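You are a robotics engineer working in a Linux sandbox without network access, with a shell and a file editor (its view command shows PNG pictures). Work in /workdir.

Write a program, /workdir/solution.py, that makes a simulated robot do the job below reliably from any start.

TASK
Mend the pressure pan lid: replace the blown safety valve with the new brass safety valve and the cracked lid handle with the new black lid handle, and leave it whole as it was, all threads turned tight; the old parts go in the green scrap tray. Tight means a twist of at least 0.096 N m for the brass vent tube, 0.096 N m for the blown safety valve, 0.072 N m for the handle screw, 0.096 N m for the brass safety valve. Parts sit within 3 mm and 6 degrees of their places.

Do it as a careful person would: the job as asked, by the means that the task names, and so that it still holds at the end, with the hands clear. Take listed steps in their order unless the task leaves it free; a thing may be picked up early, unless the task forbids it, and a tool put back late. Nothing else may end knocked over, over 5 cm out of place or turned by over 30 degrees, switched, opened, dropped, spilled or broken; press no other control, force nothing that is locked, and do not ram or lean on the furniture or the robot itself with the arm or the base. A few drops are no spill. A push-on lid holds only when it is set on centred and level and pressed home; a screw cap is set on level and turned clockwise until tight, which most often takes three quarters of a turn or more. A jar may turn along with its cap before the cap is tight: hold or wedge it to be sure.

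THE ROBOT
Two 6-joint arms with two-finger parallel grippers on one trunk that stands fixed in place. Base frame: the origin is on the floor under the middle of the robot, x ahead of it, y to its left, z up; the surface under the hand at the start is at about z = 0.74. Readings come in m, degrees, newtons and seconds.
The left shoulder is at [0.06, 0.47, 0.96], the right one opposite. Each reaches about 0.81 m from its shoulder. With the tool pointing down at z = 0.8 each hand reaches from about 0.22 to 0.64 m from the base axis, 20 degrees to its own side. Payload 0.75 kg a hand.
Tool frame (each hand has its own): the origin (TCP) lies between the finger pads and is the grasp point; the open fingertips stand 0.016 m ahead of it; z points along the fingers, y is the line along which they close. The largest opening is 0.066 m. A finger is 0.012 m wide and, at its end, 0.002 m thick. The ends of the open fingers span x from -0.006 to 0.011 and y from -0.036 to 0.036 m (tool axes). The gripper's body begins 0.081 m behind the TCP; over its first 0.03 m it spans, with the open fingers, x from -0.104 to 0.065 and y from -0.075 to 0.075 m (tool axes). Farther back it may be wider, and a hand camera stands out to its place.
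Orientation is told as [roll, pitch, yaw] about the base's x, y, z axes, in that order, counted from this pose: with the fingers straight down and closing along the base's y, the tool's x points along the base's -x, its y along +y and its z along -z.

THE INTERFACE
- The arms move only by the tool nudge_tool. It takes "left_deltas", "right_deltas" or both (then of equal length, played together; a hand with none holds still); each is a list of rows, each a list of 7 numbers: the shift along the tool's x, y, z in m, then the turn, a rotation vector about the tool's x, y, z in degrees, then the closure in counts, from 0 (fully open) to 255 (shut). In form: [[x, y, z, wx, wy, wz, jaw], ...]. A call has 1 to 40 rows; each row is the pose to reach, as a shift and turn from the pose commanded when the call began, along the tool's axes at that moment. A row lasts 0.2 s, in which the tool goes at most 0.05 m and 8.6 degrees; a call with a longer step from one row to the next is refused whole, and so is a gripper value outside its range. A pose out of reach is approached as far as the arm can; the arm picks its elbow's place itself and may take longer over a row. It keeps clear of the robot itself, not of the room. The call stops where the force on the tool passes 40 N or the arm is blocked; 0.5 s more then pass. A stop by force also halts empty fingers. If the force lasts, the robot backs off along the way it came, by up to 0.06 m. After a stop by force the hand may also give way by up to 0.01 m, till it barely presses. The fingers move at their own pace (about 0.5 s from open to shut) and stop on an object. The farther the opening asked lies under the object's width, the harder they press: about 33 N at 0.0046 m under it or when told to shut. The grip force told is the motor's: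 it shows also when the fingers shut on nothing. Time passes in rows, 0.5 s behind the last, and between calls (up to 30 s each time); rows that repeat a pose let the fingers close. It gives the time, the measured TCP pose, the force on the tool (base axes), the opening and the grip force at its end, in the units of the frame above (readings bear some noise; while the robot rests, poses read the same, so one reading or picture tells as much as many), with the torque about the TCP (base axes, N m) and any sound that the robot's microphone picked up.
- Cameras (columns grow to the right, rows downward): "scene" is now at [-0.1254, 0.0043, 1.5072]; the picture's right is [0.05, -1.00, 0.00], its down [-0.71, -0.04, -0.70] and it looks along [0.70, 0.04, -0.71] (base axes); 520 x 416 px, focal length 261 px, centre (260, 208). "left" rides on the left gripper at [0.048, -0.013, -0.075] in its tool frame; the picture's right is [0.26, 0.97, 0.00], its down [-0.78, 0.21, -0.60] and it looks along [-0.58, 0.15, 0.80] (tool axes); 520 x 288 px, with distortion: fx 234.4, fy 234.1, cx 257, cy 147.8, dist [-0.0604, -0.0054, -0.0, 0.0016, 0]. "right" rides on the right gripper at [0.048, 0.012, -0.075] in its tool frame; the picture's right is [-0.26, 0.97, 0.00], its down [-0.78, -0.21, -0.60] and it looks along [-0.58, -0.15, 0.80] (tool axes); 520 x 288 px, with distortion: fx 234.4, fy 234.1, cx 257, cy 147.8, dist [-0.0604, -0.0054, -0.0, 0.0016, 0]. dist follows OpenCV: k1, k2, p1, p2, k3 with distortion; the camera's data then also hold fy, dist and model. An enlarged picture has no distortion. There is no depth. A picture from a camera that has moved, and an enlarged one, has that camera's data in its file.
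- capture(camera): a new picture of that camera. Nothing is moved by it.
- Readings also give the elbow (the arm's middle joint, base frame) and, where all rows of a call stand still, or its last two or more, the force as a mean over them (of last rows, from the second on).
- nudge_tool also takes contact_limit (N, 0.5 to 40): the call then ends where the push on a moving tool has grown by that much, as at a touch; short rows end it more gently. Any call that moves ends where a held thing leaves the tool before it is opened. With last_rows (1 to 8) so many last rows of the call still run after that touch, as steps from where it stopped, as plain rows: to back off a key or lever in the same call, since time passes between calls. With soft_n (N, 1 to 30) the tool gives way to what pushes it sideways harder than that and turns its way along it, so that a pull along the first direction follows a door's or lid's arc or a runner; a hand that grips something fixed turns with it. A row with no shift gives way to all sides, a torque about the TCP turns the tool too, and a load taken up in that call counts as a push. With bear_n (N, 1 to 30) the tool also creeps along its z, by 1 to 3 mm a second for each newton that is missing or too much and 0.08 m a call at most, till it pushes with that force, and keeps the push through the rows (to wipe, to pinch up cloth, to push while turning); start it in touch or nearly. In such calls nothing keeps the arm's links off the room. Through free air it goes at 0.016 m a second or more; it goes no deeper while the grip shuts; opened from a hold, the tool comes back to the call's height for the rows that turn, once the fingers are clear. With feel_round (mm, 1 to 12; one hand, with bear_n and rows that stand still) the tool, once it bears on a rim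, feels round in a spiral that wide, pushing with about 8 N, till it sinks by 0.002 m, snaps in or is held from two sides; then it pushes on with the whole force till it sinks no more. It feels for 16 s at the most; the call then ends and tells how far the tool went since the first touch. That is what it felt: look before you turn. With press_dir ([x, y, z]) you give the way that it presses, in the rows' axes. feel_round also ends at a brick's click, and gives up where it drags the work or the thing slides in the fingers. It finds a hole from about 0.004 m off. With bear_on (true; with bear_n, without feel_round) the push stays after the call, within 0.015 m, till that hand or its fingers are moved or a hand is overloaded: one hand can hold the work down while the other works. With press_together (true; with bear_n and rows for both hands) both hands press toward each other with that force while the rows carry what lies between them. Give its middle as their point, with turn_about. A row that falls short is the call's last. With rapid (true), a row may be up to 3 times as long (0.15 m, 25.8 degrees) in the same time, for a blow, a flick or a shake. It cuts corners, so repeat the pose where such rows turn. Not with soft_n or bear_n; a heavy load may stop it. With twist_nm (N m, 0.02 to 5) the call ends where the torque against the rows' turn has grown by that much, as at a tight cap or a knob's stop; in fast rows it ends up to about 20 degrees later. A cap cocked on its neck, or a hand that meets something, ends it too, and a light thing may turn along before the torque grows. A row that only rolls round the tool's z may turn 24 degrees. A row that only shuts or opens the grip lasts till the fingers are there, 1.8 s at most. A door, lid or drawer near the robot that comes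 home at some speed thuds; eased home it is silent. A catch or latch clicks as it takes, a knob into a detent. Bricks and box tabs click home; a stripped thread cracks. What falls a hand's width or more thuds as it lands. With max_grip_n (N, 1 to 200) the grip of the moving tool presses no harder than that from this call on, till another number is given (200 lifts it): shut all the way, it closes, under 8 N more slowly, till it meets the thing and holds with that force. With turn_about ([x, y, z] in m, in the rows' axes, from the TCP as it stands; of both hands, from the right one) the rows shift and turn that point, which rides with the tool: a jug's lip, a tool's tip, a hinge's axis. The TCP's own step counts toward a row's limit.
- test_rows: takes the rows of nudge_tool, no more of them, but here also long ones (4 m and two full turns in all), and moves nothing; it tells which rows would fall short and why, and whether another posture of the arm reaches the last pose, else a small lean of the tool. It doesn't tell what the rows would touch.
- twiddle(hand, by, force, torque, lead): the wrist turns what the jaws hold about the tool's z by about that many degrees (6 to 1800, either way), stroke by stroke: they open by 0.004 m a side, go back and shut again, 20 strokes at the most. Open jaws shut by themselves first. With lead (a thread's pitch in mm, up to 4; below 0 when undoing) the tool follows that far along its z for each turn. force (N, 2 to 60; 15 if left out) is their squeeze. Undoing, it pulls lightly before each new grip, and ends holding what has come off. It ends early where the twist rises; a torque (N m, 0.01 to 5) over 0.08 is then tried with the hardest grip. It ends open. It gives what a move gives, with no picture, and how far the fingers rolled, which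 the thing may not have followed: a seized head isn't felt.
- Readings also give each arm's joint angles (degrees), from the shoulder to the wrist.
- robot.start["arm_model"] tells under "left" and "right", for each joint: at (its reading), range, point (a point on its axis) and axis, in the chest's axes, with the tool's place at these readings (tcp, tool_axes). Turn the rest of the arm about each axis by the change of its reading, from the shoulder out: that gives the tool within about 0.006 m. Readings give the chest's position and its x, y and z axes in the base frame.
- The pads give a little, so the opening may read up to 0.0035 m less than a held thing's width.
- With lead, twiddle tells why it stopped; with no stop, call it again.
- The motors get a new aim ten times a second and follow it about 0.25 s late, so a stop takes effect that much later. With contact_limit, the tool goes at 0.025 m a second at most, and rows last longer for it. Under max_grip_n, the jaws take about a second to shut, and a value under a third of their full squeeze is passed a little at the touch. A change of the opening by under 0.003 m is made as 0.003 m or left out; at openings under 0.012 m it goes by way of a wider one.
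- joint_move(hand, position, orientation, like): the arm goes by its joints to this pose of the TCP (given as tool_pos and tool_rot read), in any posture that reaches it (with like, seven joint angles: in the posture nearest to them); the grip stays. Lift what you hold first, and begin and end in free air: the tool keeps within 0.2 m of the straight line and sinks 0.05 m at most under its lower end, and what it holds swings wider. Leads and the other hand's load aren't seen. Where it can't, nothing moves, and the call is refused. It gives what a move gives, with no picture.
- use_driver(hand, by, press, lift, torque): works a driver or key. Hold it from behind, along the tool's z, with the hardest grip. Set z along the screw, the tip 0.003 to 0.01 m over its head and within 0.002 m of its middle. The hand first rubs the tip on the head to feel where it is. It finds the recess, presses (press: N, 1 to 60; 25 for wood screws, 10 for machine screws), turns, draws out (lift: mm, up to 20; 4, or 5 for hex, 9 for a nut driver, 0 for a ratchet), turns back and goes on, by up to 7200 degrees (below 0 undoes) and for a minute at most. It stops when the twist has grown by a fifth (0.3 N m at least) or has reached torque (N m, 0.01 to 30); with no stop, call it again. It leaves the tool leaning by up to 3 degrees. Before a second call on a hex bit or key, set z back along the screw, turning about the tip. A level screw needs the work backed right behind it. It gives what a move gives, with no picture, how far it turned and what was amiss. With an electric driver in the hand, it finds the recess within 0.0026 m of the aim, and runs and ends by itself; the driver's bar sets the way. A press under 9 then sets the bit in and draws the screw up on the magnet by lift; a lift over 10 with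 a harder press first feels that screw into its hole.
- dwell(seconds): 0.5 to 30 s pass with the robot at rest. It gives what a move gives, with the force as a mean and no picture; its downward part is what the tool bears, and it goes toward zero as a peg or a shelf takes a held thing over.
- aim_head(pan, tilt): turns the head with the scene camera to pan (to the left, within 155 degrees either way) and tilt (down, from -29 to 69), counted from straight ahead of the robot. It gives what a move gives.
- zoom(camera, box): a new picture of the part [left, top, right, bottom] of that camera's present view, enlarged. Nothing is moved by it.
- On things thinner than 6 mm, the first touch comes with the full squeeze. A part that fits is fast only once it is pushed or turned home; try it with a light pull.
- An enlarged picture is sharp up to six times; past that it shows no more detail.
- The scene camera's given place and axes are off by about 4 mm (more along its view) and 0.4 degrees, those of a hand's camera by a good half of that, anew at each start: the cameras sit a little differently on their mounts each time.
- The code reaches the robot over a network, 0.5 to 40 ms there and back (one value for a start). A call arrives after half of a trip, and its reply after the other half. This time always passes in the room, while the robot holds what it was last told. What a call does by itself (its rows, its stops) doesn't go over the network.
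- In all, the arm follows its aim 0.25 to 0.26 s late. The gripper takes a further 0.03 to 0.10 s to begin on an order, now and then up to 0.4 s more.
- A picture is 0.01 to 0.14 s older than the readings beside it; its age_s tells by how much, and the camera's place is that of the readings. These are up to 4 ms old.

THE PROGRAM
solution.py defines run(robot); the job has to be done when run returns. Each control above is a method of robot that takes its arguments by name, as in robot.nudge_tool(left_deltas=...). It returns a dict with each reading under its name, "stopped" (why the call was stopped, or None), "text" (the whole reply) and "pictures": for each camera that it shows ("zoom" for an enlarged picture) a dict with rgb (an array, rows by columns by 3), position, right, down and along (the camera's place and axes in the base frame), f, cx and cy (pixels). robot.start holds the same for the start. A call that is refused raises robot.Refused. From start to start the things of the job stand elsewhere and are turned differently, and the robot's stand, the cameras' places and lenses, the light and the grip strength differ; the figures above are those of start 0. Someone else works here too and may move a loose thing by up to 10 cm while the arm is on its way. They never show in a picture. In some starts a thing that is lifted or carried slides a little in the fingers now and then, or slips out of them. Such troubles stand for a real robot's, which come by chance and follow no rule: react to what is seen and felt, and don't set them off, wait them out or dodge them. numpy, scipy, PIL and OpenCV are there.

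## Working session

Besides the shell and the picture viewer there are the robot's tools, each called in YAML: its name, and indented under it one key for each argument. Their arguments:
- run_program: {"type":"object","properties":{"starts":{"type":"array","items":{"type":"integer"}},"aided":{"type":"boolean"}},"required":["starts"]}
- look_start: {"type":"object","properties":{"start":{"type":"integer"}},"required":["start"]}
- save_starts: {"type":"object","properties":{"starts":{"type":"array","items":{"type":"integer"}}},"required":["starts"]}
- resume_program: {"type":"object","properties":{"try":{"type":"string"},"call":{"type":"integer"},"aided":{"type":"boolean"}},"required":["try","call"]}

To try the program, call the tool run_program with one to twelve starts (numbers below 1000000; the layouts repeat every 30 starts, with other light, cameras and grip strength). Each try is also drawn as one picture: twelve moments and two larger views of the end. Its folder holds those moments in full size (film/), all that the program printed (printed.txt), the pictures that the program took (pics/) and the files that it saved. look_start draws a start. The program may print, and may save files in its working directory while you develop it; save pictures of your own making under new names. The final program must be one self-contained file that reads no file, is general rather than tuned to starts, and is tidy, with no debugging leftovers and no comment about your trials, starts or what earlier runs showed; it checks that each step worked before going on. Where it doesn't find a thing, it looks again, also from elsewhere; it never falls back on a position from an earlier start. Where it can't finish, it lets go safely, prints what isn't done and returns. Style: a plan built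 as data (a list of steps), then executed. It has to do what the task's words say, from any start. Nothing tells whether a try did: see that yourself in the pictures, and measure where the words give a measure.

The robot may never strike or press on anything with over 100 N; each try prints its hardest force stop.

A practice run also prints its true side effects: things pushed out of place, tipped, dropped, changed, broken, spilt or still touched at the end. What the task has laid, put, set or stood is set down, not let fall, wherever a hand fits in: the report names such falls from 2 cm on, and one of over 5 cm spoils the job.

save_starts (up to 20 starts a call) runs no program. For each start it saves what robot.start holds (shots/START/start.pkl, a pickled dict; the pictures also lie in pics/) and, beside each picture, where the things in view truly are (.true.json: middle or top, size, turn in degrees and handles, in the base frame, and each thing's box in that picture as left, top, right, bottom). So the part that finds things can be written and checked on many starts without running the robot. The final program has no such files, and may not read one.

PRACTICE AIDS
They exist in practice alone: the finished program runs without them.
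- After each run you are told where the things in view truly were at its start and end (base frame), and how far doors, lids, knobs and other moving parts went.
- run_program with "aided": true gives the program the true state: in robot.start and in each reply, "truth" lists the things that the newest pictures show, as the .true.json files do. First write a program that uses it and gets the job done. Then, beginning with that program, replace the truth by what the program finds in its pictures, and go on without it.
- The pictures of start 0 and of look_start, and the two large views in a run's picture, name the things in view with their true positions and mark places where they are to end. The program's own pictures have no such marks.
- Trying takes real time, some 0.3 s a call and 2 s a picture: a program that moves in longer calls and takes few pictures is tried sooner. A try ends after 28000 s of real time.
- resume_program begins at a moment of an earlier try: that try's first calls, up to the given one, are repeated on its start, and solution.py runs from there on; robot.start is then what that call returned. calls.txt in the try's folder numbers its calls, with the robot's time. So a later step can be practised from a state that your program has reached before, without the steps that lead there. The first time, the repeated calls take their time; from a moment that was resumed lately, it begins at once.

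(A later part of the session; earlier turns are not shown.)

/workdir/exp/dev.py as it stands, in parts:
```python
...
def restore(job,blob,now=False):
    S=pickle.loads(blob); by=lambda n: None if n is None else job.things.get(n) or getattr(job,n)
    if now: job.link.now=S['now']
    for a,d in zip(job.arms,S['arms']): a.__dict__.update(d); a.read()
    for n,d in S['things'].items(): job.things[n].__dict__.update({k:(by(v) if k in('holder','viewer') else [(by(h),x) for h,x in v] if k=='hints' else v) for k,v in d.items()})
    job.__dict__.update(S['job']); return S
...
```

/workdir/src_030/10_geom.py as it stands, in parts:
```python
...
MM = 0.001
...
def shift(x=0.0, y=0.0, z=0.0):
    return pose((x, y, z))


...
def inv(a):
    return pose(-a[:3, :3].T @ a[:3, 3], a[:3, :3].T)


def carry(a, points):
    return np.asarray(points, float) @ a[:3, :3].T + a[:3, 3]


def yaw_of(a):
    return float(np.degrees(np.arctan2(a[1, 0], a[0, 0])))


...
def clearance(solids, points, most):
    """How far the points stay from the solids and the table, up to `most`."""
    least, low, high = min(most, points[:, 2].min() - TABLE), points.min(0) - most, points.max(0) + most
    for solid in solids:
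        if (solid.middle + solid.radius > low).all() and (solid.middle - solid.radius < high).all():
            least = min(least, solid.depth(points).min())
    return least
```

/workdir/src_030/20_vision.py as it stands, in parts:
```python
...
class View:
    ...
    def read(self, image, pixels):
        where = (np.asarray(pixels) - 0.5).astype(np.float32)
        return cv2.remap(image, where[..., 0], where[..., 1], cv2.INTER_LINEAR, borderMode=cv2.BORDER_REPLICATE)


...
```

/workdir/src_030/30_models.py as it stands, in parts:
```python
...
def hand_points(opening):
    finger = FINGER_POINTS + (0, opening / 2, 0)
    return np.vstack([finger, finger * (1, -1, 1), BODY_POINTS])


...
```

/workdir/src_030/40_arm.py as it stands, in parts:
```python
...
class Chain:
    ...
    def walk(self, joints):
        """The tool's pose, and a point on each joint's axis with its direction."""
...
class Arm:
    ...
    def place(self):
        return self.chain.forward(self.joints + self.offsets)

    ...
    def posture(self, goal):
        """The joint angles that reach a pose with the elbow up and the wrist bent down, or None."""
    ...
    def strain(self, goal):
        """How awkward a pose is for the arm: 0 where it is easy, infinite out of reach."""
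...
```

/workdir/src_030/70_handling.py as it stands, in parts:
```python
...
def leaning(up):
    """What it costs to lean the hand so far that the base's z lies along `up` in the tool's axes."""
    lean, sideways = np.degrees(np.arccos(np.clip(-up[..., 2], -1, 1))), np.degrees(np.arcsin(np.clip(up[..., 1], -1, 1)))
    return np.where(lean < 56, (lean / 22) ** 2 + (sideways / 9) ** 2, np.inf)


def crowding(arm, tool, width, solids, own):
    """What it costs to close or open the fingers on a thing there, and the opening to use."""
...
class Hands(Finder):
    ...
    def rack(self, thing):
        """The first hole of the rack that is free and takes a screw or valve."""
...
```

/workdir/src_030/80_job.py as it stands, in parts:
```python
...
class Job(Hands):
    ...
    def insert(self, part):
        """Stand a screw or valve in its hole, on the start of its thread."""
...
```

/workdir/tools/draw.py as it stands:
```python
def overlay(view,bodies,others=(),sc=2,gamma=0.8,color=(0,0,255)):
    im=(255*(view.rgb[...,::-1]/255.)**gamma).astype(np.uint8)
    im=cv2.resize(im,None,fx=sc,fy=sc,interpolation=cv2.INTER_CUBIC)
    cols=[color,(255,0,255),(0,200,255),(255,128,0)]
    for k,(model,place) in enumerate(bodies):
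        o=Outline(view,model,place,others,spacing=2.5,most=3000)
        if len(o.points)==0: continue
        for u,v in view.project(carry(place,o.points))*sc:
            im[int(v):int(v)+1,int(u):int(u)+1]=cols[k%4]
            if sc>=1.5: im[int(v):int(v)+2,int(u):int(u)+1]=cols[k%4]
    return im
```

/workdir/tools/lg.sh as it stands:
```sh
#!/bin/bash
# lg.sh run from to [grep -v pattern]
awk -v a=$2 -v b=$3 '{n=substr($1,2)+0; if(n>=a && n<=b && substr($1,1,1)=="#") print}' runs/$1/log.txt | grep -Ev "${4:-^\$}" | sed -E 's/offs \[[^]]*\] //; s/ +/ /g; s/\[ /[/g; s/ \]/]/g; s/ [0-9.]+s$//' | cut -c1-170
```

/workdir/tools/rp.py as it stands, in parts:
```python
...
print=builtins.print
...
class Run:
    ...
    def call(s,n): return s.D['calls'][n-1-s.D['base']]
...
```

```bash
cd /workdir; for r in 30 31 33 34 41 42 47 48; do echo "=== $r"; grep -E ">>>|STOPPED" runs/030_start$r/log.txt | cut -c1-150 | head -20; done
```

```text
=== 30
#620 >>> Setback in 'stand the outer screw in the rack': no hand finds a way to take the outer screw there
#755 >>> Setback in 'stand the outer screw in the rack': no hand finds a way to take the outer screw there
#762 >>> Setback in 'stand the outer screw in the rack': no hand finds a way to take the outer screw there
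#769 >>> Setback in 'stand the outer screw in the rack': no hand finds a way to take the outer screw there
#776 >>> Setback in 'stand the outer screw in the rack': no hand finds a way to take the outer screw there
#783 >>> Setback in 'stand the outer screw in the rack': no hand finds a way to take the outer screw there
#789 >>> left: ['stand the outer screw in the rack'] real 2686
=== 31
#362 >>> Setback in 'stand the inner screw in the rack': a place is out of the left arm's reach
#488 STOPPED stopped in row 8 (left hand): the held thing left the tool; the commanded pose is now the measured one
#488 >>> Setback in 'lay the guard in the repair tray': the left arm stopped: stopped in row 8 (left hand): the held thing left the tool; the commande
#819 STOPPED stopped in row 4 (left hand): the torque grew by the amount asked; the commanded pose is now the measured one
#828 STOPPED stopped in row 3 (left hand): the torque grew by the amount asked; the commanded pose is now the measured one
#909 >>> Setback in 'put the guard on': no hand finds a way to take the guard there
#915 >>> Setback in 'put the guard on': no hand finds a way to take the guard there
#939 >>> Setback in 'put the guard on': the fingers missed the guard
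#942 >>> Setback in 'put the guard on': no hand finds a way to take the guard there
#967 >>> Setback in 'put the guard on': the fingers missed the guard
#990 >>> Setback in 'put the guard on': the fingers missed the guard
#995 >>> left: ['put the guard on'] real 3025
=== 33
#737 STOPPED stopped in row 3 (left hand): the torque grew by the amount asked; the commanded pose is now the measured one
#746 STOPPED stopped in row 3 (left hand): the torque grew by the amount asked; the commanded pose is now the measured one
#980 STOPPED stopped in row 17 (left hand): the force on the tool passed its limit at 40 N (the readings are from after the stop); the commanded pose 
#984 >>> Setback in 'screw the outer screw in': the lid is not where it was
#1100 >>> Setback in 'screw the outer screw in': the fingers do not get round the outer screw
#1107 >>> Setback in 'screw the outer screw in': the lid is not where it was
#1137 >>> Setback in 'screw the outer screw in': the lid is not where it was
#1168 >>> Setback in 'screw the outer screw in': the lid is not where it was
#1201 >>> Setback in 'screw the outer screw in': the lid is not where it was
#1207 >>> left: ['screw the outer screw in'] real 3410
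=== 34
#819 >>> Setback in 'stand the new valve in its hole': the new valve does not go into its place
#949 STOPPED stopped in row 3 (left hand): the torque grew by the amount asked; the commanded pose is now the measured one
#964 STOPPED stopped in row 3 (left hand): the torque grew by the amount asked; the commanded pose is now the measured one
#1167 >>> Setback in 'stand the outer screw in its hole': the outer screw does not stand in its hole
#1301 >>> Setback in 'stand the outer screw in its hole': the outer screw does not go into its place
#1441 >>> Setback in 'stand the outer screw in its hole': the outer screw is not where it was
#1470 >>> Setback in 'stand the outer screw in its hole': no hand finds a way to take the outer screw there
#1476 >>> Setback in 'stand the outer screw in its hole': no hand finds a way to take the outer screw there
#1482 >>> Setback in 'stand the outer screw in its hole': no hand finds a way to take the outer screw there
#1487 >>> left: ['stand the outer screw in its hole'] real 4022
=== 41
#489 STOPPED stopped in row 11 (left hand): the held thing left the tool; the commanded pose is now the measured one
#489 >>> Setback in 'lay the guard in the repair tray': the left arm stopped: stopped in row 11 (left hand): the held thing left the tool; the command
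#856 STOPPED stopped in row 5 (left hand): the torque grew by the amount asked; the commanded pose is now the measured one
#865 STOPPED stopped in row 3 (left hand): the torque grew by the amount asked; the commanded pose is now the measured one
#903 >>> Setback in 'put the new handle on': the new handle has slipped out of the fingers
#1056 >>> Setback in 'put the new handle on': the new handle is nowhere to be seen
#1183 >>> Setback in 'put the new handle on': the new handle is nowhere to be seen
#1310 >>> Setback in 'put the new handle on': the new handle is nowhere to be seen
#1424 >>> Setback in 'put the new handle on': the new handle is nowhere to be seen
#1540 >>> Setback in 'put the new handle on': the new handle is nowhere to be seen
#1541 >>> left: ['put the new handle on'] real 4568
=== 42
#734 STOPPED stopped in row 3 (left hand): the torque grew by the amount asked; the commanded pose is now the measured one
#743 STOPPED stopped in row 3 (left hand): the torque grew by the amount asked; the commanded pose is now the measured one
#879 >>> Setback in 'put the guard on': the guard is not where it was
#915 >>> Setback in 'put the guard on': the fingers missed the guard
#939 >>> Setback in 'put the guard on': the fingers missed the guard
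#960 >>> Setback in 'put the guard on': the fingers missed the guard
#985 >>> Setback in 'put the guard on': the fingers missed the guard
#1011 >>> Setback in 'put the guard on': the fingers missed the guard
#1017 >>> left: ['put the guard on'] real 2893
=== 47
#707 >>> Setback in 'stand the new valve in its hole': the fingers missed the new valve
#750 >>> Setback in 'stand the new valve in its hole': the fingers missed the new valve
#794 >>> Setback in 'stand the new valve in its hole': the fingers missed the new valve
#835 >>> Setback in 'stand the new valve in its hole': the fingers missed the new valve
#876 >>> Setback in 'stand the new valve in its hole': the fingers missed the new valve
#919 >>> Setback in 'stand the new valve in its hole': the fingers missed the new valve
#925 >>> left: ['stand the new valve in its hole'] real 2403
=== 48
#842 STOPPED stopped in row 10 (left hand): the force on the tool passed its limit at 42 N (the readings are from after the stop); the commanded pose 
#842 >>> Setback in 'stand the new valve in its hole': the left arm stopped: stopped in row 10 (left hand): the force on the tool passed its limit at 
#1039 >>> Setback in 'screw the new valve in': the lid is not where it was
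#1083 >>> Setback in 'tighten the new valve': the lid is not where it was
#1098 >>> Setback in 'tighten the new valve': a place is out of the left arm's reach
#1098 >>> Setback in 'tighten the new valve': a place is out of the left arm's reach
#1098 >>> Setback in 'tighten the new valve': a place is out of the left arm's reach
#1098 >>> Setback in 'tighten the new valve': a place is out of the left arm's reach
#1098 >>> Setback in 'tighten the new valve': a place is out of the left arm's reach
#1098 >>> left: ['tighten the new valve'] real 3115
```

```bash
cd /workdir; tools/lg.sh 030_start30 540 660 'settle|line_up' | head -70
```

```text
#543 sight l lid 0.84 n797 w0 [0.2 -0.1 0.3 -0. 0. 0.1] at 400 166 y-97.3 TRUE 391 154 760 y-97 t0
#543 refit l inner screw 0.86 n223 w0 moved [-0.2 -0. 0.4 0.4 -0.3 0.] on lid [85.2 -0.1 57.3] y-164 t1 TRUE 382 80 790 y-14 t0
#543 engage 12 rise 5.3 wound -191 tip [1.1 -0.5 53.2]
#544 strokes 5 19 -19.0 xyz [391.9 79.3 795.4] F [4. -3.8 1.4] op 7.9 T -0.00 real 2122
#545 strokes 2 38 0 xyz [391.7 79.1 795.4] F [1. -1.3 -0.9] op 7.9 T -0.04 real 2135
#546 grip l 0.013 12.9 0.1
#547 roll 18.6 {} q -48.7 T 0.021 op 12.9
#548 grip l 0.013 12.9 0.1
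#549 plumb off -0.7 F [5.8 -6.4 -3.1]
#549 STEP 4 stand the inner screw in the rack t 843.3 real 2140
#549 TAKE left inner screw cost 0.8 lean 0 open 23 tip [0. -2.8 -2.5] q [51. 42. 74. -1. 66. -37.]
#551 travel l 2 to [389.7 77.5 832.5] miss [0.3 0.8 -1.9 0. 0. 0.3]
#553 sight l lid 0.82 n1059 w0 [1. 2.7 -0.7 -0. 0. 0.5] at 402 164 y-96.8 TRUE 392 153 760 y-96 t0
#553 refit l inner screw 0.94 n224 w0 moved [-0.1 -0.3 0.4 0.3 -0.4 0.] on lid [85.9 -0.4 57.2] y101 t0 TRUE 384 79 790 y-110 t0
#558 sight l lid 0.81 n1044 w0 [-0.1 -0.1 0.1 -0. 0. -0.] at 402 164 y-96.9 TRUE 392 153 760 y-96 t0
#558 refit l inner screw 0.89 n225 w0 moved [-0.1 -0.1 0.3 0.3 -0.3 0.] on lid [85.7 -0.5 57.5] y101 t0 TRUE 384 79 790 y-110 t0
#560 plumb off 1.2 F [-3. 4.2 1.4]
#564 sink 2 left 0.5 xyz [392.1 75.6 796.] F [-2.8 2.9 2.3]
#565 grip l 0.0 7.9 32.6
#566 plumb off -0.5 F [5. -6. -4.4]
#567 follows False [0.54, 0.53]
#568 plumb off -3.0 F [2.9 -4.2 -4.4]
#569 refit l inner screw 0.93 n164 w0 moved [0.1 0.1 -0.5 -0.1 -0.5 0.] on left [4.3 0.1 13.4] y89 t1 TRUE 383 80 811 y-110 t0
#569 PUT left inner screw repair tray [-70.4 0. 22.] 0 cost 0.2 lean 1 open 23 q [13. 20. 126. -2. 37. -82.]
#572 travel l 3 to [374.2 405.4 809.5] miss [0.5 0.4 1. 0.4 0.1 0.]
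#574 sight l repair tray 0.87 n794 w0 [0.5 -1.1 -0.2 -0.3 -0.2 0.9] at 445 406 y-3.0 TRUE 439 405 760 y-92 t0
#575 refit l inner screw 0.92 n163 w0 moved [-0.2 0. 0.3 -0.1 0.2 0.] on left [4.1 0.1 13.8] y89 t0 TRUE 369 408 803 y-117 t1
#576 travel l 1 to [374.1 405.5 796.8] miss [0.3 -0.8 -0.7 -0.1 0.1 0.1]
#582 sight l repair tray 0.88 n649 w0 [-0.6 -0.1 -0.2 -0.1 -0.1 -0.1] at 444 406 y-3.1 TRUE 439 405 760 y-92 t0
#582 refit l inner screw 0.92 n242 w0 moved [0. -0. -0.1 0. -0. -0.] on left [4.1 0.1 13.7] y89 t0 TRUE 371 408 773 y-116 t1
#585 sink 2 left 0.2 xyz [373.1 410.2 755.9] F [-1.1 0.2 2.6]
#586 plumb off 0.8 F [-2.4 0.1 5.2]
#588 sink 2 left 1.7 xyz [374. 410.1 745.6] F [-2.5 1.2 12.5]
#589 bear 2 xyz [374.1 406. 761.3] F [-1.6 -0.4 3.2]
#590 grip l 0.0234 23.8 0.0
#591 plumb off 1.3 F [2.5 -0.6 -5.2]
#593 sight l repair tray 0.93 n630 w0 [-0.2 0.2 -0.2 -0.1 0. 0.] at 444 406 y-3.2 TRUE 439 405 760 y-92 t0
#593 refit l inner screw 0.89 n228 w0 moved [-0.3 0.1 0.2 0.5 -0.7 -0.1] on repair tray [-70.3 0. 22.3] y0 t0 TRUE 369 408 755 y-116 t0
#593 STEP 5 stand the outer screw in the rack t 898.0 real 2230
#595 travel l 2 to [389.1 55.1 853.3] miss [1.4 -2. 6.1 -0.7 -0.3 0.2]
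#597 sight l lid 0.84 n1222 w0 [-2.6 1.4 -0.9 0. -0. -1.] at 404 165 y-98.0 TRUE 392 153 760 y-96 t0
#597 refit l outer screw 0.87 n228 w0 moved [1. -0.3 0.3 0. 1. -0.] on lid [111.1 -0.3 57.1] y158 t0 TRUE 381 55 790 y-136 t0
#597 TAKE left outer screw cost 4.0 lean 7 open 23 tip [4.1 2.3 -1.1] q [50. 41. 76. 5. 59. 136.]
#599 travel l 2 to [388.7 60.1 832.6] miss [-0.6 -0.1 -1.2 0.1 0.1 -0.3]
#601 sight l lid 0.74 n1041 w0 [0.2 -1.9 0.7 -0. -0. 0.1] at 404 166 y-97.9 TRUE 392 153 760 y-96 t0
#601 refit l outer screw 0.88 n230 w0 moved [-0.9 0.5 0.3 -0. -0.5 -0.] on lid [110.2 0.2 57.4] y158 t0 TRUE 381 55 790 y-136 t0
#605 sight l lid 0.74 n877 w0 [0.2 -0.4 0.2 0. 0. -0.] at 404 166 y-97.9 TRUE 392 153 760 y-96 t0
#605 refit l outer screw 0.83 n229 w0 moved [-0. 0.1 0.1 0.3 -0.3 0.1] on lid [110.1 0.3 57.5] y158 t0 TRUE 381 55 790 y-136 t0
#607 plumb off 1.5 F [-0.8 1.2 2.6]
#615 sink 1 left -2.1 xyz [387.6 62.5 794.9] F [-4.9 6.8 1.4]
#616 grip l 0.0 7.9 33.1
#617 plumb off -2.1 F [6.6 -8.2 -3.6]
#618 follows False [0.54, 0.53]
#619 plumb off -2.2 F [3.1 -4.2 -3.7]
#620 refit l outer screw 0.93 n162 w0 moved [0.1 0.1 -0.6 1. 0.8 0.] on left [6.3 0.1 12.7] y-149 t1 TRUE 377 58 811 y-140 t1
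#620 >>> Setback in 'stand the outer screw in the rack': no hand finds a way to take the outer screw there
#621 bear 0 xyz [385.3 65.6 817.7] F [2.3 -3.2 -1.1]
#622 plumb off -1.2 F [6.1 -7.5 -4.2]
#623 refit l outer screw 0.90 n166 w0 moved [0.1 0. -0.1 -0.1 -0.1 -0.] on left [6.4 0.1 12.6] y-149 t1 TRUE 378 59 824 y-140 t1
#624 grip l 0.0 7.9 33.0
#627 travel l 3 to [304.8 51.1 778.9] miss [-2.5 -0.3 -1. -0.1 0.5 -0.2]
#627 sink 0 left 0.0 xyz [307.3 51.4 779.9] F [0.5 -0.7 2.6]
#629 sink 2 left -1.0 xyz [306.4 52.5 775.] F [-3.7 6. 1.2]
#631 sink 2 left 0.4 xyz [306. 52.9 772.3] F [-1.5 2.5 2.9]
#633 sink 2 left 1.2 xyz [305.3 53.5 769.1] F [0.8 -0.1 1.9]
#635 sink 2 left 0.3 xyz [304.3 54.6 764.3] F [-1. 2.1 2.]
#637 sink 2 left -0.3 xyz [303.6 55.8 759.6] F [-1.3 3.7 1.4]
#638 sink 1 left 0.2 xyz [302.6 56.6 756.1] F [-2. 4.1 3.8]
#640 sink 2 left 3.9 xyz [302.9 55.9 755.8] F [-1.3 2.3 8.2]
#641 bear 0 xyz [302.8 55.8 755.8] F [0. 0.2 -0.8]
```

```bash
cd /workdir; cat > /tmp/w/a1.py <<'EOF'
import sys; sys.path.insert(0,'/workdir/tools')
from rp import *
R=Run('030_start30'); job=R.job
restore(job,R.D['states']['t620'],True)
t=job.things['outer screw']; arm=job.left
print(t.holder, t.seat.round(3))
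spot=job.rack(t)
solids=job.solids()
for seat in spot.seats:
    tool=spot.place(seat)@inv(t.seat)
    T=shift(0,0,1.5*MM)@tool
    w=arm.opening+1.5*MM
    print(round(yaw_of(seat)),leaning(tool[2,:3]),arm.strain(T),arm.posture(T),clearance(solids,carry(T,hand_points(w+2.5*MM)),MM)*1e3, crowding(arm,T,w,solids,[]))
EOF
python3 /tmp/w/a1.py; tools/lg.sh 030_start30 641 790 'settle|line_up|guesses' | head -40
```

```text
<rp.Arm object at 0x7f77886a57f0> [[-0.9 -0.5  0.1  0. ]
 [-0.5  0.9  0.   0. ]
 [-0.1 -0.  -1.   0. ]
 [ 0.   0.   0.   1. ]]
0 0.14937319083768924 0.016764846209990046 [  8.8  27.7 111.3   2.3  49.2  32.4] 0.12114629095416607 (inf, None)
30 0.14937319083768924 0.052819293416889644 [  6.9  26.7 113.3   6.2  46.9  57.5] 0.12114629095416607 (inf, None)
60 0.14937319083768924 0.11199665145698054 [  5.7  25.  116.6   9.4  42.8  83.7] 0.12114629095416607 (inf, None)
90 0.14937319083768924 0.20134297047045974 [  5.8  23.2 120.2  10.9  37.8 112.2] 0.12114629095416607 (inf, None)
120 0.14937319083768924 0.36171841654876585 [  7.1  21.6 123.2   9.2  33.  144.6] 0.12114629095416607 (inf, None)
150 0.14937319083768924 inf None 0.12114629095416607 (inf, None)
180 0.14937319083768924 0.4565320449413669 [  12.1   21.   124.5   -4.1   30.4 -139.2] 0.12114629095416607 (inf, None)
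-150 0.14937319083768924 0.18068845861192592 [  14.2   22.1  122.3   -9.3   33.7 -102.9] 0.12114629095416607 (inf, None)
-120 0.14937319083768924 0.08126027431590256 [ 15.1  23.8 119.  -10.6  38.6 -71.3] 0.12114629095416607 (inf, None)
-90 0.14937319083768924 0.02994820664148987 [ 14.7  25.6 115.4  -9.1  43.6 -43.3] 0.12114629095416607 (inf, None)
-60 0.14937319083768924 0.0048059201339260985 [ 13.2  27.1 112.4  -5.9  47.4 -17.3] 0.12114629095416607 (inf, None)
-30 0.14937319083768924 0.0009338776260472414 [ 11.1  27.9 111.   -1.9  49.4   7.6] 0.12114629095416607 (inf, None)
#641 bear 0 xyz [302.8 55.8 755.8] F [0. 0.2 -0.8]
#642 grip l 0.0199 19.8 0.1
#642 SET DOWN outer screw 22 None True
#643 bear 0 xyz [302.8 55.6 756.] F [0.7 -0.2 -0.6]
#644 grip l None 19.8 0.0
#645 plumb off -1.6 F [2.1 -2.7 -4.3]
#645 SEARCH outer screw [([369.0, 408.0, 755.0], 0), ([295.0, 49.0, 751.0], 0)]
#648 travel l 2 to [279.9 550. 1064.] miss [1.9 -1.1 0.4 0.4 0.2 -0.]
#659 travel l 3 to [400.2 67.3 811.5] miss [1. 2.1 -2.6 -0. 0.2 0.1]
#660 identify outer screw [409.3 56.6 745.7] False []
#663 travel l 3 to [405.9 104.7 831.] miss [-0.3 -1.6 1.2 -0.2 -0.3 0.]
#664 sight l lid 0.74 n457 w0 [-2.1 -2.3 0.7 0.1 0.1 0.1] at 401 168 y-97.8 TRUE 391 156 760 y-98 t0
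#665 identify outer screw [405.9 104.7 763.7] False [67. 74. 63. 67.]
#668 travel l 3 to [304.7 311. 815.] miss [1.5 -0.4 0.1 0.2 0.2 -0.1]
#669 sight l repair tray 0.80 n382 w0 [3.9 -2. 0.6 -0.2 -0.4 0.3] at 444 406 y-3.1 TRUE 439 405 760 y-92 t0
#670 identify outer screw [304.7 311. 747.7] False [64. 14. 23. 15. 0. 0. 10. 0. 0. 30. 0. 0. 0. 0. 0. 0. 0. 0. 41. 0. 0. 0.]
#673 travel l 3 to [415.5 66.1 818.2] miss [0.8 -1.2 1.3 -0.6 -0.2 0.1]
#674 identify outer screw [424.8 55.6 752.4] False [0. 0. 0. 0. 0. 0. 0. 1. 0. 0. 0. 0. 0. 0. 0. 0. 0. 0. 0. 0. 0. 0.]
#677 travel l 3 to [420.8 176.2 836.5] miss [1.2 -1.5 0.2 -0.1 -0.2 -0.1]
#678 sight l lid 0.76 n407 w0 [-2.8 -4.4 -0.4 -0.4 0.3 -0.1] at 401 168 y-97.9 TRUE 391 156 760 y-98 t0
#679 identify outer screw [420.8 176.2 769.2] False [0. 0. 0. 0. 0. 0. 0. 0. 0. 0. 0. 0. 0. 0. 0. 0. 0. 0. 0. 0. 0. 0.]
#682 travel l 3 to [387.8 131.8 837.7] miss [0.5 -0.1 -2.5 0.1 -0. -0.]
#683 sight l lid 0.72 n418 w0 [1.5 0.6 0. 0.1 -0.1 -0.] at 401 168 y-97.8 TRUE 391 156 760 y-98 t0
#686 travel l 2 to [398.7 128.5 846.3] miss [1.1 -0.3 1.4 -0.1 0. 0.3]
#687 sight l lid 0.74 n404 w0 [-0.4 0.7 -0.5 0.1 -0. -0.1] at 401 168 y-97.9 TRUE 391 156 760 y-98 t0
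#688 identify outer screw [387.8 131.8 770.4] False [73. 72. 73. 74. 0. 8. 0. 0. 0. 2. 0. 0. 0. 19. 0. 0. 0. 7. 5. 5. 0. 0.]
#689 travel l 1 to [272.9 101.7 940.] miss [-0.7 0.3 0.7 -0.1 0.2 -0.3]
#692 travel l 2 to [388.9 47.8 811.5] miss [-0.7 0.6 -0.9 0. 0.1 -0.2]
#693 identify outer screw [397.5 36.8 745.7] False []
#696 travel l 3 to [367. 306.5 822.9] miss [1.4 -0.8 0.5 0.3 -0.1 -0.1]
#697 sight l repair tray 0.82 n353 w0 [2.7 -0.9 1.1 -0.1 -0.3 -0.1] at 445 406 y-3.1 TRUE 439 405 760 y-92 t0
#699 travel l 1 to [381. 303.2 833.] miss [0.1 -0.8 1.9 -0.1 0.1 -0.1]
#700 sight l repair tray 0.94 n344 w0 [-0.2 1.2 -0.7 -0. -0. 0.1] at 445 406 y-3.1 TRUE 439 405 760 y-92 t0
#701 identify outer screw [367. 306.5 755.6] False [12. 14. 16. 23. 23. 25. 32. 28. 29. 28. 28. 52. 52. 54. 32. 55. 33. 58. 19. 36. 39. 36.]
#705 travel l 4 to [298.1 60.5 820.3] miss [1.9 -0.8 -0.9 -0.3 0.1 0.6]
#707 travel l 1 to [303.1 48. 820.] miss [-0.9 0.5 -0.3 0.3 0. 0.1]
#708 identify outer screw [298.1 60.5 752.9] False [19. 21. 43. 46. 47. 47. 40. 52. 52. 47. 42. 41. 44. 42. 42. 42. 48. 46. 40. 44. 38. 41.]
#711 travel l 2 to [279.9 550. 1064.] miss [-0.7 -0.8 -0.5 0.5 0.4 -0.2]
#712 travel r 4 to [266.7 -198.1 940.] miss [-0. 7. 5.5 1.2 -0.4 0.3]
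#714 travel r 1 to [280.3 -549.8 1064.] miss [3.2 -0.5 0.6 -0.8 0.5 0.2]
```

```bash
cd /workdir; tools/lg.sh 030_start30 714 790 'settle|line_up|travel' | head -50
```

```text
#718 sight l lid 0.73 n529 w0 [-0.2 -1.2 -1.1 -0.1 0.2 0.1] at 401 168 y-97.8 TRUE 391 156 760 y-98 t0
#719 identify outer screw [393. 75.7 763.7] False [72. 73. 73. 73.]
#723 sight l repair tray 0.83 n294 w0 [1.6 -0.5 1.2 -0. -0.2 0.1] at 445 406 y-3.1 TRUE 439 405 760 y-92 t0
#724 identify outer screw [399.2 308.1 747.7] False [0. 8. 16. 10. 17. 21. 0. 0. 19. 0. 1. 0. 0. 0. 45. 0. 0. 0. 0. 0. 0. 0.]
#728 sight r scrap tray 0.99 n127 w0 [-6.4 -13.8 -1.3 -1. 1.4 0.8] at 466 -245 y11.8 TRUE 463 -250 755 y-79 t0
#730 sight r scrap tray 0.89 n170 w0 [2.1 -1.4 -0.3 -0. -0.3 0.] at 466 -245 y11.8 TRUE 463 -250 755 y-79 t0
#731 identify outer screw [325.5 -214.3 755.6] False [25. 17. 30. 32. 31. 25. 12. 23. 23. 28. 29. 33. 22. 17. 22. 24. 32. 28. 45. 31. 28. 38.]
#735 guesses 735 [302.9 249.7] 0.96@282,174 0.95@365,348 0.90@280,344
#737 identify outer screw [282.5 174.9 752.4] False [19. 31. 16. 18. 31. 32. 25. 40. 30. 22. 52. 36. 30. 42. 46. 34. 44. 35. 44. 35. 39. 44.]
#741 sight l repair tray 0.99 n202 w0 [1.6 4.7 -1.6 0. 0. -0.] at 446 408 y-3.3 TRUE 439 405 760 y-92 t0
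#742 identify outer screw [488.5 305.1 747.7] False [39. 45. 23. 32. 30. 46. 27. 50. 45. 20. 49. 24. 26. 48. 56. 50. 54. 41. 39. 48. 48. 37.]
#746 sight l lid 0.71 n602 w0 [2.4 -4. -0.1 -0.2 0. -0.1] at 400 168 y-97.7 TRUE 391 156 760 y-98 t0
#750 sight l lid 0.73 n576 w0 [-0.5 -0.1 0.2 -0. 0. -0.1] at 400 168 y-97.7 TRUE 391 156 760 y-98 t0
#751 identify outer screw [363.8 87.3 763.7] True [0. 73. 73. 73. 73. 0. 0. 75. 0. 0. 0. 0. 0. 3. 0. 0. 44. 21. 46. 0. 0. 0.] [377.4 83.7 773.4] t83 lid TRUE 295 49 751 y
#751 FOUND outer screw lid
#751 STEP 5 stand the outer screw in the rack t 1171.2 real 2603
#755 sight l lid 0.72 n1217 w0 [0.1 -0.5 -0.4 -0. 0.1 -0.4] at 400 168 y-97.9 TRUE 391 156 760 y-98 t0
#755 refit l outer screw 0.53 n39 w0 moved [-0.9 -0.2 -0. -0. -0. -0.3] on lid [78.6 -11.6 33.3] y-147 t83 TRUE 295 49 751 y-139 t0
#755 >>> Setback in 'stand the outer screw in the rack': no hand finds a way to take the outer screw there
#756 bear 0 xyz [377.5 87.8 832.2] F [3.8 -4.5 -0.4]
#757 grip l None 59.7 0.0
#758 plumb off -1.6 F [2.9 -2.3 -4.]
#758 STEP 5 stand the outer screw in the rack t 1185.2 real 2619
#762 sight l lid 0.72 n1194 w0 [0.2 0.2 -0. 0. 0. -0.] at 400 168 y-97.9 TRUE 391 156 760 y-98 t0
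#762 refit l outer screw 0.58 n38 w0 moved [-0. 0. 0. -0. 0. -0.2] on lid [78.6 -11.5 33.3] y-148 t83 TRUE 295 49 751 y-139 t0
#762 >>> Setback in 'stand the outer screw in the rack': no hand finds a way to take the outer screw there
#763 bear 0 xyz [378. 87. 833.9] F [0.5 -0.1 -0.8]
#764 grip l None 59.7 0.1
#765 plumb off 0.1 F [5.2 -6.3 -3.3]
#765 STEP 5 stand the outer screw in the rack t 1194.9 real 2632
#769 sight l lid 0.72 n1189 w0 [0.2 0.1 -0. 0. 0. -0.] at 400 167 y-97.9 TRUE 391 156 760 y-98 t0
#769 refit l outer screw 0.53 n41 w0 moved [0. -0.1 -0. -0. 0. -0.2] on lid [78.6 -11.6 33.3] y-148 t83 TRUE 295 49 751 y-139 t0
#769 >>> Setback in 'stand the outer screw in the rack': no hand finds a way to take the outer screw there
#770 bear 0 xyz [378.1 86.9 832.4] F [4. -4.9 0.]
#771 grip l None 59.7 0.0
#772 plumb off -1.3 F [2.9 -2.7 -4.1]
#772 STEP 5 stand the outer screw in the rack t 1205.1 real 2646
#776 sight l lid 0.71 n1198 w0 [-0.1 -0.1 -0. -0. 0. -0.1] at 400 168 y-98.0 TRUE 391 156 760 y-98 t0
#776 refit l outer screw 0.52 n38 w0 moved [-0. -0. -0. -0. -0. -0.3] on lid [78.6 -11.6 33.3] y-148 t83 TRUE 295 49 751 y-139 t0
#776 >>> Setback in 'stand the outer screw in the rack': no hand finds a way to take the outer screw there
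#777 bear 0 xyz [377.8 87.8 833.7] F [1.6 -1.8 -0.6]
#778 grip l None 59.7 0.2
#779 plumb off 0.1 F [6.9 -8.5 -2.2]
#779 STEP 5 stand the outer screw in the rack t 1216.5 real 2664
#783 sight l lid 0.70 n1198 w0 [0.1 0. -0.2 -0. 0. 0.2] at 400 167 y-97.9 TRUE 391 156 760 y-98 t0
#783 refit l outer screw 0.49 n38 w0 moved [0.1 0.1 0. -0. 0.1 -0.2] on lid [78.7 -11.5 33.3] y-148 t83 TRUE 295 49 751 y-139 t0
#783 >>> Setback in 'stand the outer screw in the rack': no hand finds a way to take the outer screw there
#784 bear 0 xyz [378.6 85.2 833.3] F [5. -6.1 -1.]
#785 grip l None 59.7 0.0
#786 plumb off -0.7 F [4.7 -3.7 -3.9]
```

```bash
cd /workdir; tools/lg.sh 030_start47 668 755 'guesses' | head -70
```

```text
#668 travel l 1 to [258.1 327. 789.1] miss [2.4 -4.8 -0.1 3.4 1.2 -6.3]
#670 refit l new valve 0.79 n366 w0 moved [-0.9 0.6 -0. -0.4 -0.4 -1.9] on None [259.9 333.2 749.1] y151 t90 TRUE 261 336 749 y-28 t90
#675 settle 4 [-11.7 4.1 -24.5 4.5 2.3 -3.9]
#677 refit l new valve 0.78 n261 w0 moved [0.2 -0.1 0. 0.4 0. -0.2] on None [260.2 333.1 749.1] y150 t90 TRUE 261 336 749 y-28 t90
#681 settle 4 [-15. 5.2 -23.8 4.8 2.7 -2.8]
#683 refit l new valve 0.79 n188 w0 moved [-0.2 0. 0.1 0.4 -0.1 0.6] on None [260. 333.1 749.2] y150 t91 TRUE 261 336 749 y-28 t90
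#687 settle 4 [-16.4 6.6 -26.2 5.8 3.1 -2.5]
#689 refit l new valve 0.85 n149 w0 moved [-0.3 -0.1 -0. -0.1 0.1 0.3] on None [259.6 333. 749.2] y151 t91 TRUE 261 336 749 y-28 t90
#694 line_up 5 [0.3 -0.6 -52.6 3.8 -5.6 -0.]
#695 plumb off 50.4 F [-0.9 1.5 1.9]
#702 line_up 7 [-18.3 30.7 -56.2 13.8 0.5 0.1]
#704 sink 2 left 35.3 xyz [268.3 306.3 778.8] F [-0.8 -0.5 3.9]
#705 grip l 0.0 0.0 25.8
#706 grip l 0.0347 35.0 0.0
#707 plumb off 10.4 F [1.9 -2.2 -5.]
#707 >>> Setback in 'stand the new valve in its hole': the fingers missed the new valve
#708 bear 0 xyz [271.6 299.1 809.6] F [1.8 -3.2 -4.4]
#709 grip l None 35.0 0.0
#710 plumb off 1.7 F [1.3 -2.9 -5.]
#710 STEP 10 stand the new valve in its hole t 1163.1 real 2103
#711 travel l 1 to [258.3 330.3 809.1] miss [0.2 1.9 -1.8 0.4 0.3 0.2]
#713 refit l new valve 0.75 n338 w0 moved [0.4 0.2 -0.1 -0.5 0.6 -1.1] on None [260.1 333.2 749.1] y151 t90 TRUE 261 336 749 y-28 t90
#713 TAKE left new valve cost 11.4 lean 38 open 35 tip [4.9 2.8 6.2] q [63. 28. 133. -44. 51. -21.]
#714 travel l 1 to [257.2 327.7 789.1] miss [4.5 -5.1 -0.4 4.2 0.5 -8.3]
#716 refit l new valve 0.80 n370 w0 moved [-0.5 0.2 0.1 0.6 -0.8 1.7] on None [259.5 333.4 749.2] y151 t91 TRUE 261 336 749 y-28 t90
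#721 settle 4 [-6.5 -6.7 -27.5 5.1 1.7 -4.4]
#723 refit l new valve 0.74 n341 w0 moved [0.1 0.1 -0. -0.2 -0.1 -1.4] on None [259.7 333.4 749.2] y150 t91 TRUE 261 336 749 y-28 t90
#727 settle 4 [-9.7 -13.1 -29.9 5. 2.5 -4.9]
#729 refit l new valve 0.70 n312 w0 moved [0.4 -0. 0. 0.4 -0.1 1.7] on None [260. 333.4 749.2] y151 t91 TRUE 261 336 749 y-28 t90
#733 settle 4 [-4.1 -27.2 -31.4 4.2 2.4 -4.2]
#735 refit l new valve 0.76 n350 w0 moved [0.1 0.4 -0.2 -1.4 0.8 -1.2] on None [260.2 333.8 749.] y153 t89 TRUE 261 336 749 y-28 t90
#737 line_up 2 [-0.4 -0.6 -41.3 11.8 -1.2 -0.3]
#738 plumb off 38.6 F [0.1 -0.5 3.9]
#745 line_up 7 [-17. 26.6 -48.6 20.5 3.5 -0.]
#747 sink 2 left 30.1 xyz [268.7 310.3 773.5] F [0.2 -0.2 3.]
#748 grip l 0.0 0.0 25.8
#749 grip l 0.0347 35.0 0.1
#750 plumb off 9.9 F [1.4 -2.3 -4.8]
#750 >>> Setback in 'stand the new valve in its hole': the fingers missed the new valve
#751 bear 0 xyz [272.2 303.1 803.3] F [2.1 -3. -3.9]
#752 grip l None 35.0 0.0
#753 plumb off 3.2 F [2.9 -1.5 -3.9]
#753 STEP 10 stand the new valve in its hole t 1220.2 real 2158
#754 travel l 1 to [258.8 331.1 809.] miss [0.8 0.8 -0.4 0. 0.1 0.3]
```

```bash
cd /workdir; ls runs/030_start47 runs/030_start47/film | head -40; cat > /tmp/w/a2.py <<'EOF'
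import sys; sys.path.insert(0,'/workdir/tools')
from rp import *
R=Run('030_start47'); job=R.job; arm=job.left
for n in list(range(666,708)):
    c=R.call(n)
    if c['control']!='nudge_tool': continue
    job.link.now=c['reply']; arm.read()
    T,pts,ax=arm.chain.walk(arm.joints)
    print(n,c['reply']['left_joint angles'],'tcp',T[:3,3]*1e3,'wrist',pts[4]*1e3,'F',c['reply']['left_wrist_force'], np.array(c['args']['left_deltas'][-1][:6])*[1e3,1e3,1e3,1,1,1])
print(arm.chain.limits, arm.chain.points, arm.chain.axes)
EOF
python3 /tmp/w/a2.py
```

```text
runs/030_start47:
calls.pkl
calls.txt
film
film.png
log.txt
pics
pics.pkl
printed.txt
solution.py

runs/030_start47/film:
00_0s.png
01_35s.png
02_74s.png
03_124s.png
04_198s.png
05_345s.png
06_492s.png
07_691s.png
08_855s.png
09_1062s.png
10_1240s.png
11_1454s.png
668 [60.4, 17.9, 0.0, 133.3, -37.0, 57.1, -23.4] tcp [260.1 321.4 804.6] wrist [204.5 215.2 964.3] F [-2.9, 4.2, 1.8] [-20.6 -14.8  18.2 -27.4  29.5  77.5]
671 [60.4, 17.9, 0.0, 133.3, -37.0, 57.1, -23.4] tcp [260.2 321.2 804.6] wrist [204.6 215.  964.3] F [-2.2, 4.4, 2.7] [-13.1  -1.3  18.   -2.9   1.9   7. ]
672 [60.4, 17.9, 0.0, 133.2, -38.8, 55.9, -23.7] tcp [266.2 317.1 804.1] wrist [205.2 215.1 964.6] F [-1.0, 2.4, 3.1] [-13.2   5.1   9.9  -3.4   0.8   5.5]
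673 [60.2, 18.0, 0.0, 133.2, -39.8, 55.3, -23.6] tcp [269.3 315.7 803.4] wrist [206.  215.  963.8] F [-0.5, 1.3, 2.5] [-11.1  -0.3   9.8  -1.7   1.4   4.4]
674 [60.3, 17.6, 0.0, 133.4, -40.8, 54.9, -23.2] tcp [272.  313.9 804.9] wrist [205.3 215.5 965.4] F [2.3, -2.4, 0.3] [-9.4 -5.   9.8 -1.2  1.4  4. ]
675 [60.6, 17.8, 0.0, 133.4, -41.1, 54.8, -23.1] tcp [271.8 312.6 804.5] wrist [203.9 214.7 964.8] F [-1.5, 3.1, 3.1] [-11.6  -3.3   8.6  -0.4   1.4   3.6]
678 [60.5, 17.7, 0.0, 133.4, -41.8, 54.4, -22.9] tcp [274.1 310.9 804.8] wrist [204.4 214.6 965.3] F [0.0, -0.7, 3.0] [-8.9 -7.  10.5  0.2  1.7  3.9]
679 [60.3, 17.6, 0.0, 133.4, -41.7, 54.3, -23.0] tcp [274.5 311.6 804.9] wrist [205.3 215.6 965.8] F [-1.1, 2.0, 3.2] [-8.6 -8.2  9.7  0.7  2.1  3.5]
680 [60.5, 17.5, 0.0, 133.4, -42.5, 54.1, -23.0] tcp [276.2 309.9 805.6] wrist [204.5 215.1 966.1] F [1.0, -0.6, 2.9] [-9.3 -9.3 10.2  0.6  2.   4. ]
681 [60.6, 18.0, 0.0, 133.4, -42.4, 54.3, -23.1] tcp [274.9 311.1 804. ] wrist [203.7 214.7 963.7] F [-1.0, 4.1, 2.1] [ -9.1 -10.4  10.    1.3   2.    3.3]
684 [60.4, 17.8, 0.0, 133.3, -42.5, 54.3, -22.7] tcp [276.  311.3 805.1] wrist [204.8 215.2 965.1] F [0.1, -0.7, 3.1] [ -8.5 -10.6   9.8   1.2   1.7   2.5]
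685 [60.4, 18.1, 0.0, 133.3, -42.4, 54.1, -22.7] tcp [275.3 311.1 803.3] wrist [204.4 214.9 963.4] F [-1.3, 2.3, 2.1] [ -9.8 -10.2   9.3   1.2   1.7   2.9]
686 [60.4, 17.7, 0.0, 133.4, -42.5, 54.2, -23.1] tcp [276.1 311.  804.9] wrist [205.  215.4 965.2] F [-0.3, -0.2, 0.6] [ -7.9 -10.2   8.8   1.    2.    3. ]
687 [60.6, 17.4, 0.0, 133.4, -42.6, 54.3, -22.6] tcp [276.1 309.9 806.6] wrist [204.1 214.9 966.8] F [0.6, -0.1, 2.2] [ -9.1 -10.7   9.5   1.1   2.1   2.7]
690 [59.9, 15.8, 0.0, 133.4, -37.3, 55.6, -30.6] tcp [265.8 314.2 810.6] wrist [206.7 216.9 974.7] F [0.8, -1.9, -3.7] [ 4.8 -8.2 -8.9  3.4 -2.1  3.1]
691 [59.5, 15.3, 0.0, 133.4, -35.9, 56.5, -33.9] tcp [263.1 317.7 812.7] wrist [208.7 218.1 977.1] F [0.5, -3.4, -5.6] [ 3.  -3.7 -1.8  1.2 -0.1  1.8]
692 [59.3, 15.3, 0.0, 133.4, -35.4, 56.6, -35.4] tcp [262.1 318.7 812.6] wrist [209.5 218.7 977.3] F [1.6, -4.1, -3.5] [-0.8 -1.3  0.6  0.5 -0.4  0.9]
693 [59.3, 15.3, 0.0, 133.4, -35.1, 56.6, -35.8] tcp [261.3 318.8 812.4] wrist [209.3 218.7 977.2] F [-1.0, -1.0, -2.8] [-1.2  0.4  0.3  0.1 -0.3  0.3]
694 [59.3, 15.3, 0.0, 133.4, -35.1, 56.5, -35.8] tcp [261.4 318.5 812.4] wrist [209.5 218.7 977.4] F [0.1, -0.1, -0.4] [-0.8  0.1  0.4 -0.2 -0.1  0.1]
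695 [59.3, 15.3, 0.0, 133.4, -35.0, 56.4, -35.8] tcp [261.3 318.  812.2] wrist [209.3 218.6 977.4] F [-0.9, 1.5, 1.9] [-30.3  -5.4  45.8   1.7  -0.2   7. ]
696 [59.3, 13.5, 0.0, 133.4, -38.1, 48.2, -30.9] tcp [274.9 287.5 810.8] wrist [209.1 218.9 986.5] F [0.7, -3.8, -3.2] [-13.6  29.1 -14.7  -8.6  -6.7  -4.9]
697 [59.3, 12.9, 0.0, 133.4, -38.7, 48.9, -29.0] tcp [277.1 288.9 815.4] wrist [209.  219.7 989.9] F [0.9, -2.3, -4.3] [ 4.7  2.  -3.7 -0.5  0.8 -1.5]
698 [59.3, 12.6, 0.0, 133.4, -38.4, 49.7, -29.1] tcp [276.3 290.7 817.2] wrist [208.6 219.7 991.2] F [0.3, 0.1, -3.0] [ 1.3 -1.3 -0.6  0.3  0.2 -0. ]
699 [59.3, 12.6, 0.0, 133.4, -38.5, 49.4, -29.2] tcp [277.  289.2 817.3] wrist [208.7 219.3 991.5] F [1.7, -4.2, -3.9] [-0.4  0.6  0.  -0.3 -0.1  0.1]
700 [59.3, 12.5, 0.0, 133.4, -38.5, 49.8, -29.5] tcp [277.3 291.  817.8] wrist [209.2 219.7 991.5] F [-1.5, 1.9, -2.9] [ 0.5 -0.5  0.2  0.3  0.3  0.1]
701 [59.3, 12.5, 0.0, 133.3, -38.5, 49.8, -29.1] tcp [277.3 290.9 817.9] wrist [209.2 219.8 991.7] F [0.4, -0.1, 0.4] [-0.8 -1.5  1.   0.2 -0.3  0. ]
702 [59.3, 12.5, 0.0, 133.4, -38.4, 49.2, -29.6] tcp [277.  288.9 817. ] wrist [209.2 219.6 991.6] F [1.4, -3.5, -3.3] [-1.1  0.7 -0.7 -0.2 -0.4  0.1]
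703 [59.3, 17.2, 0.0, 133.4, -38.5, 48.9, -29.5] tcp [270.6 298.9 795.5] wrist [209.6 218.3 967.8] F [1.0, 0.4, 2.1] [ -7.9 -41.3  54.9   9.6   6.3   6.3]
704 [59.2, 17.1, 0.0, 133.4, -38.3, 48.6, -29.6] tcp [270.8 297.5 795.6] wrist [210.  218.2 968.5] F [-0.8, -0.5, 3.9] [ -5.5 -18.3  26.7   4.4   2.8   2.9]
705 [59.2, 17.2, 0.0, 133.4, -38.5, 48.6, -29.2] tcp [270.9 297.8 794.7] wrist [209.9 218.2 967.4] F [-0.1, 1.9, 1.9] [0. 0. 0. 0. 0. 0.]
706 [59.2, 17.2, 0.0, 133.4, -38.5, 48.6, -29.7] tcp [270.9 297.8 794.7] wrist [209.8 218.1 967.3] F [-0.8, 0.5, 0.8] [0. 0. 0. 0. 0. 0.]
707 [59.3, 11.3, 0.0, 133.4, -36.8, 51.3, -30.0] tcp [273.3 293.4 823.7] wrist [208.7 220.2 997.9] F [1.9, -2.2, -5.0] [ 12.7   9.1 -29.6  -2.6  -1.8  -4.1]
[[-175.  175.]
 [-104.   70.]
 [   2.  178.]
 [-175.  175.]
 [-105.  126.]
 [-175.  175.]] [[0.1 0.5 0.9]
 [0.1 0.5 1. ]
 [0.1 0.4 1.2]
 [0.3 0.3 1.2]
 [0.4 0.2 1.2]
 [0.4 0.2 1.1]] [[ 0.   0.  -1. ]
 [ 0.6  0.8  0. ]
 [ 0.6  0.8  0. ]
 [-0.8  0.6  0.1]
 [ 0.6  0.8 -0. ]
 [ 0.  -0.   1. ]]
```

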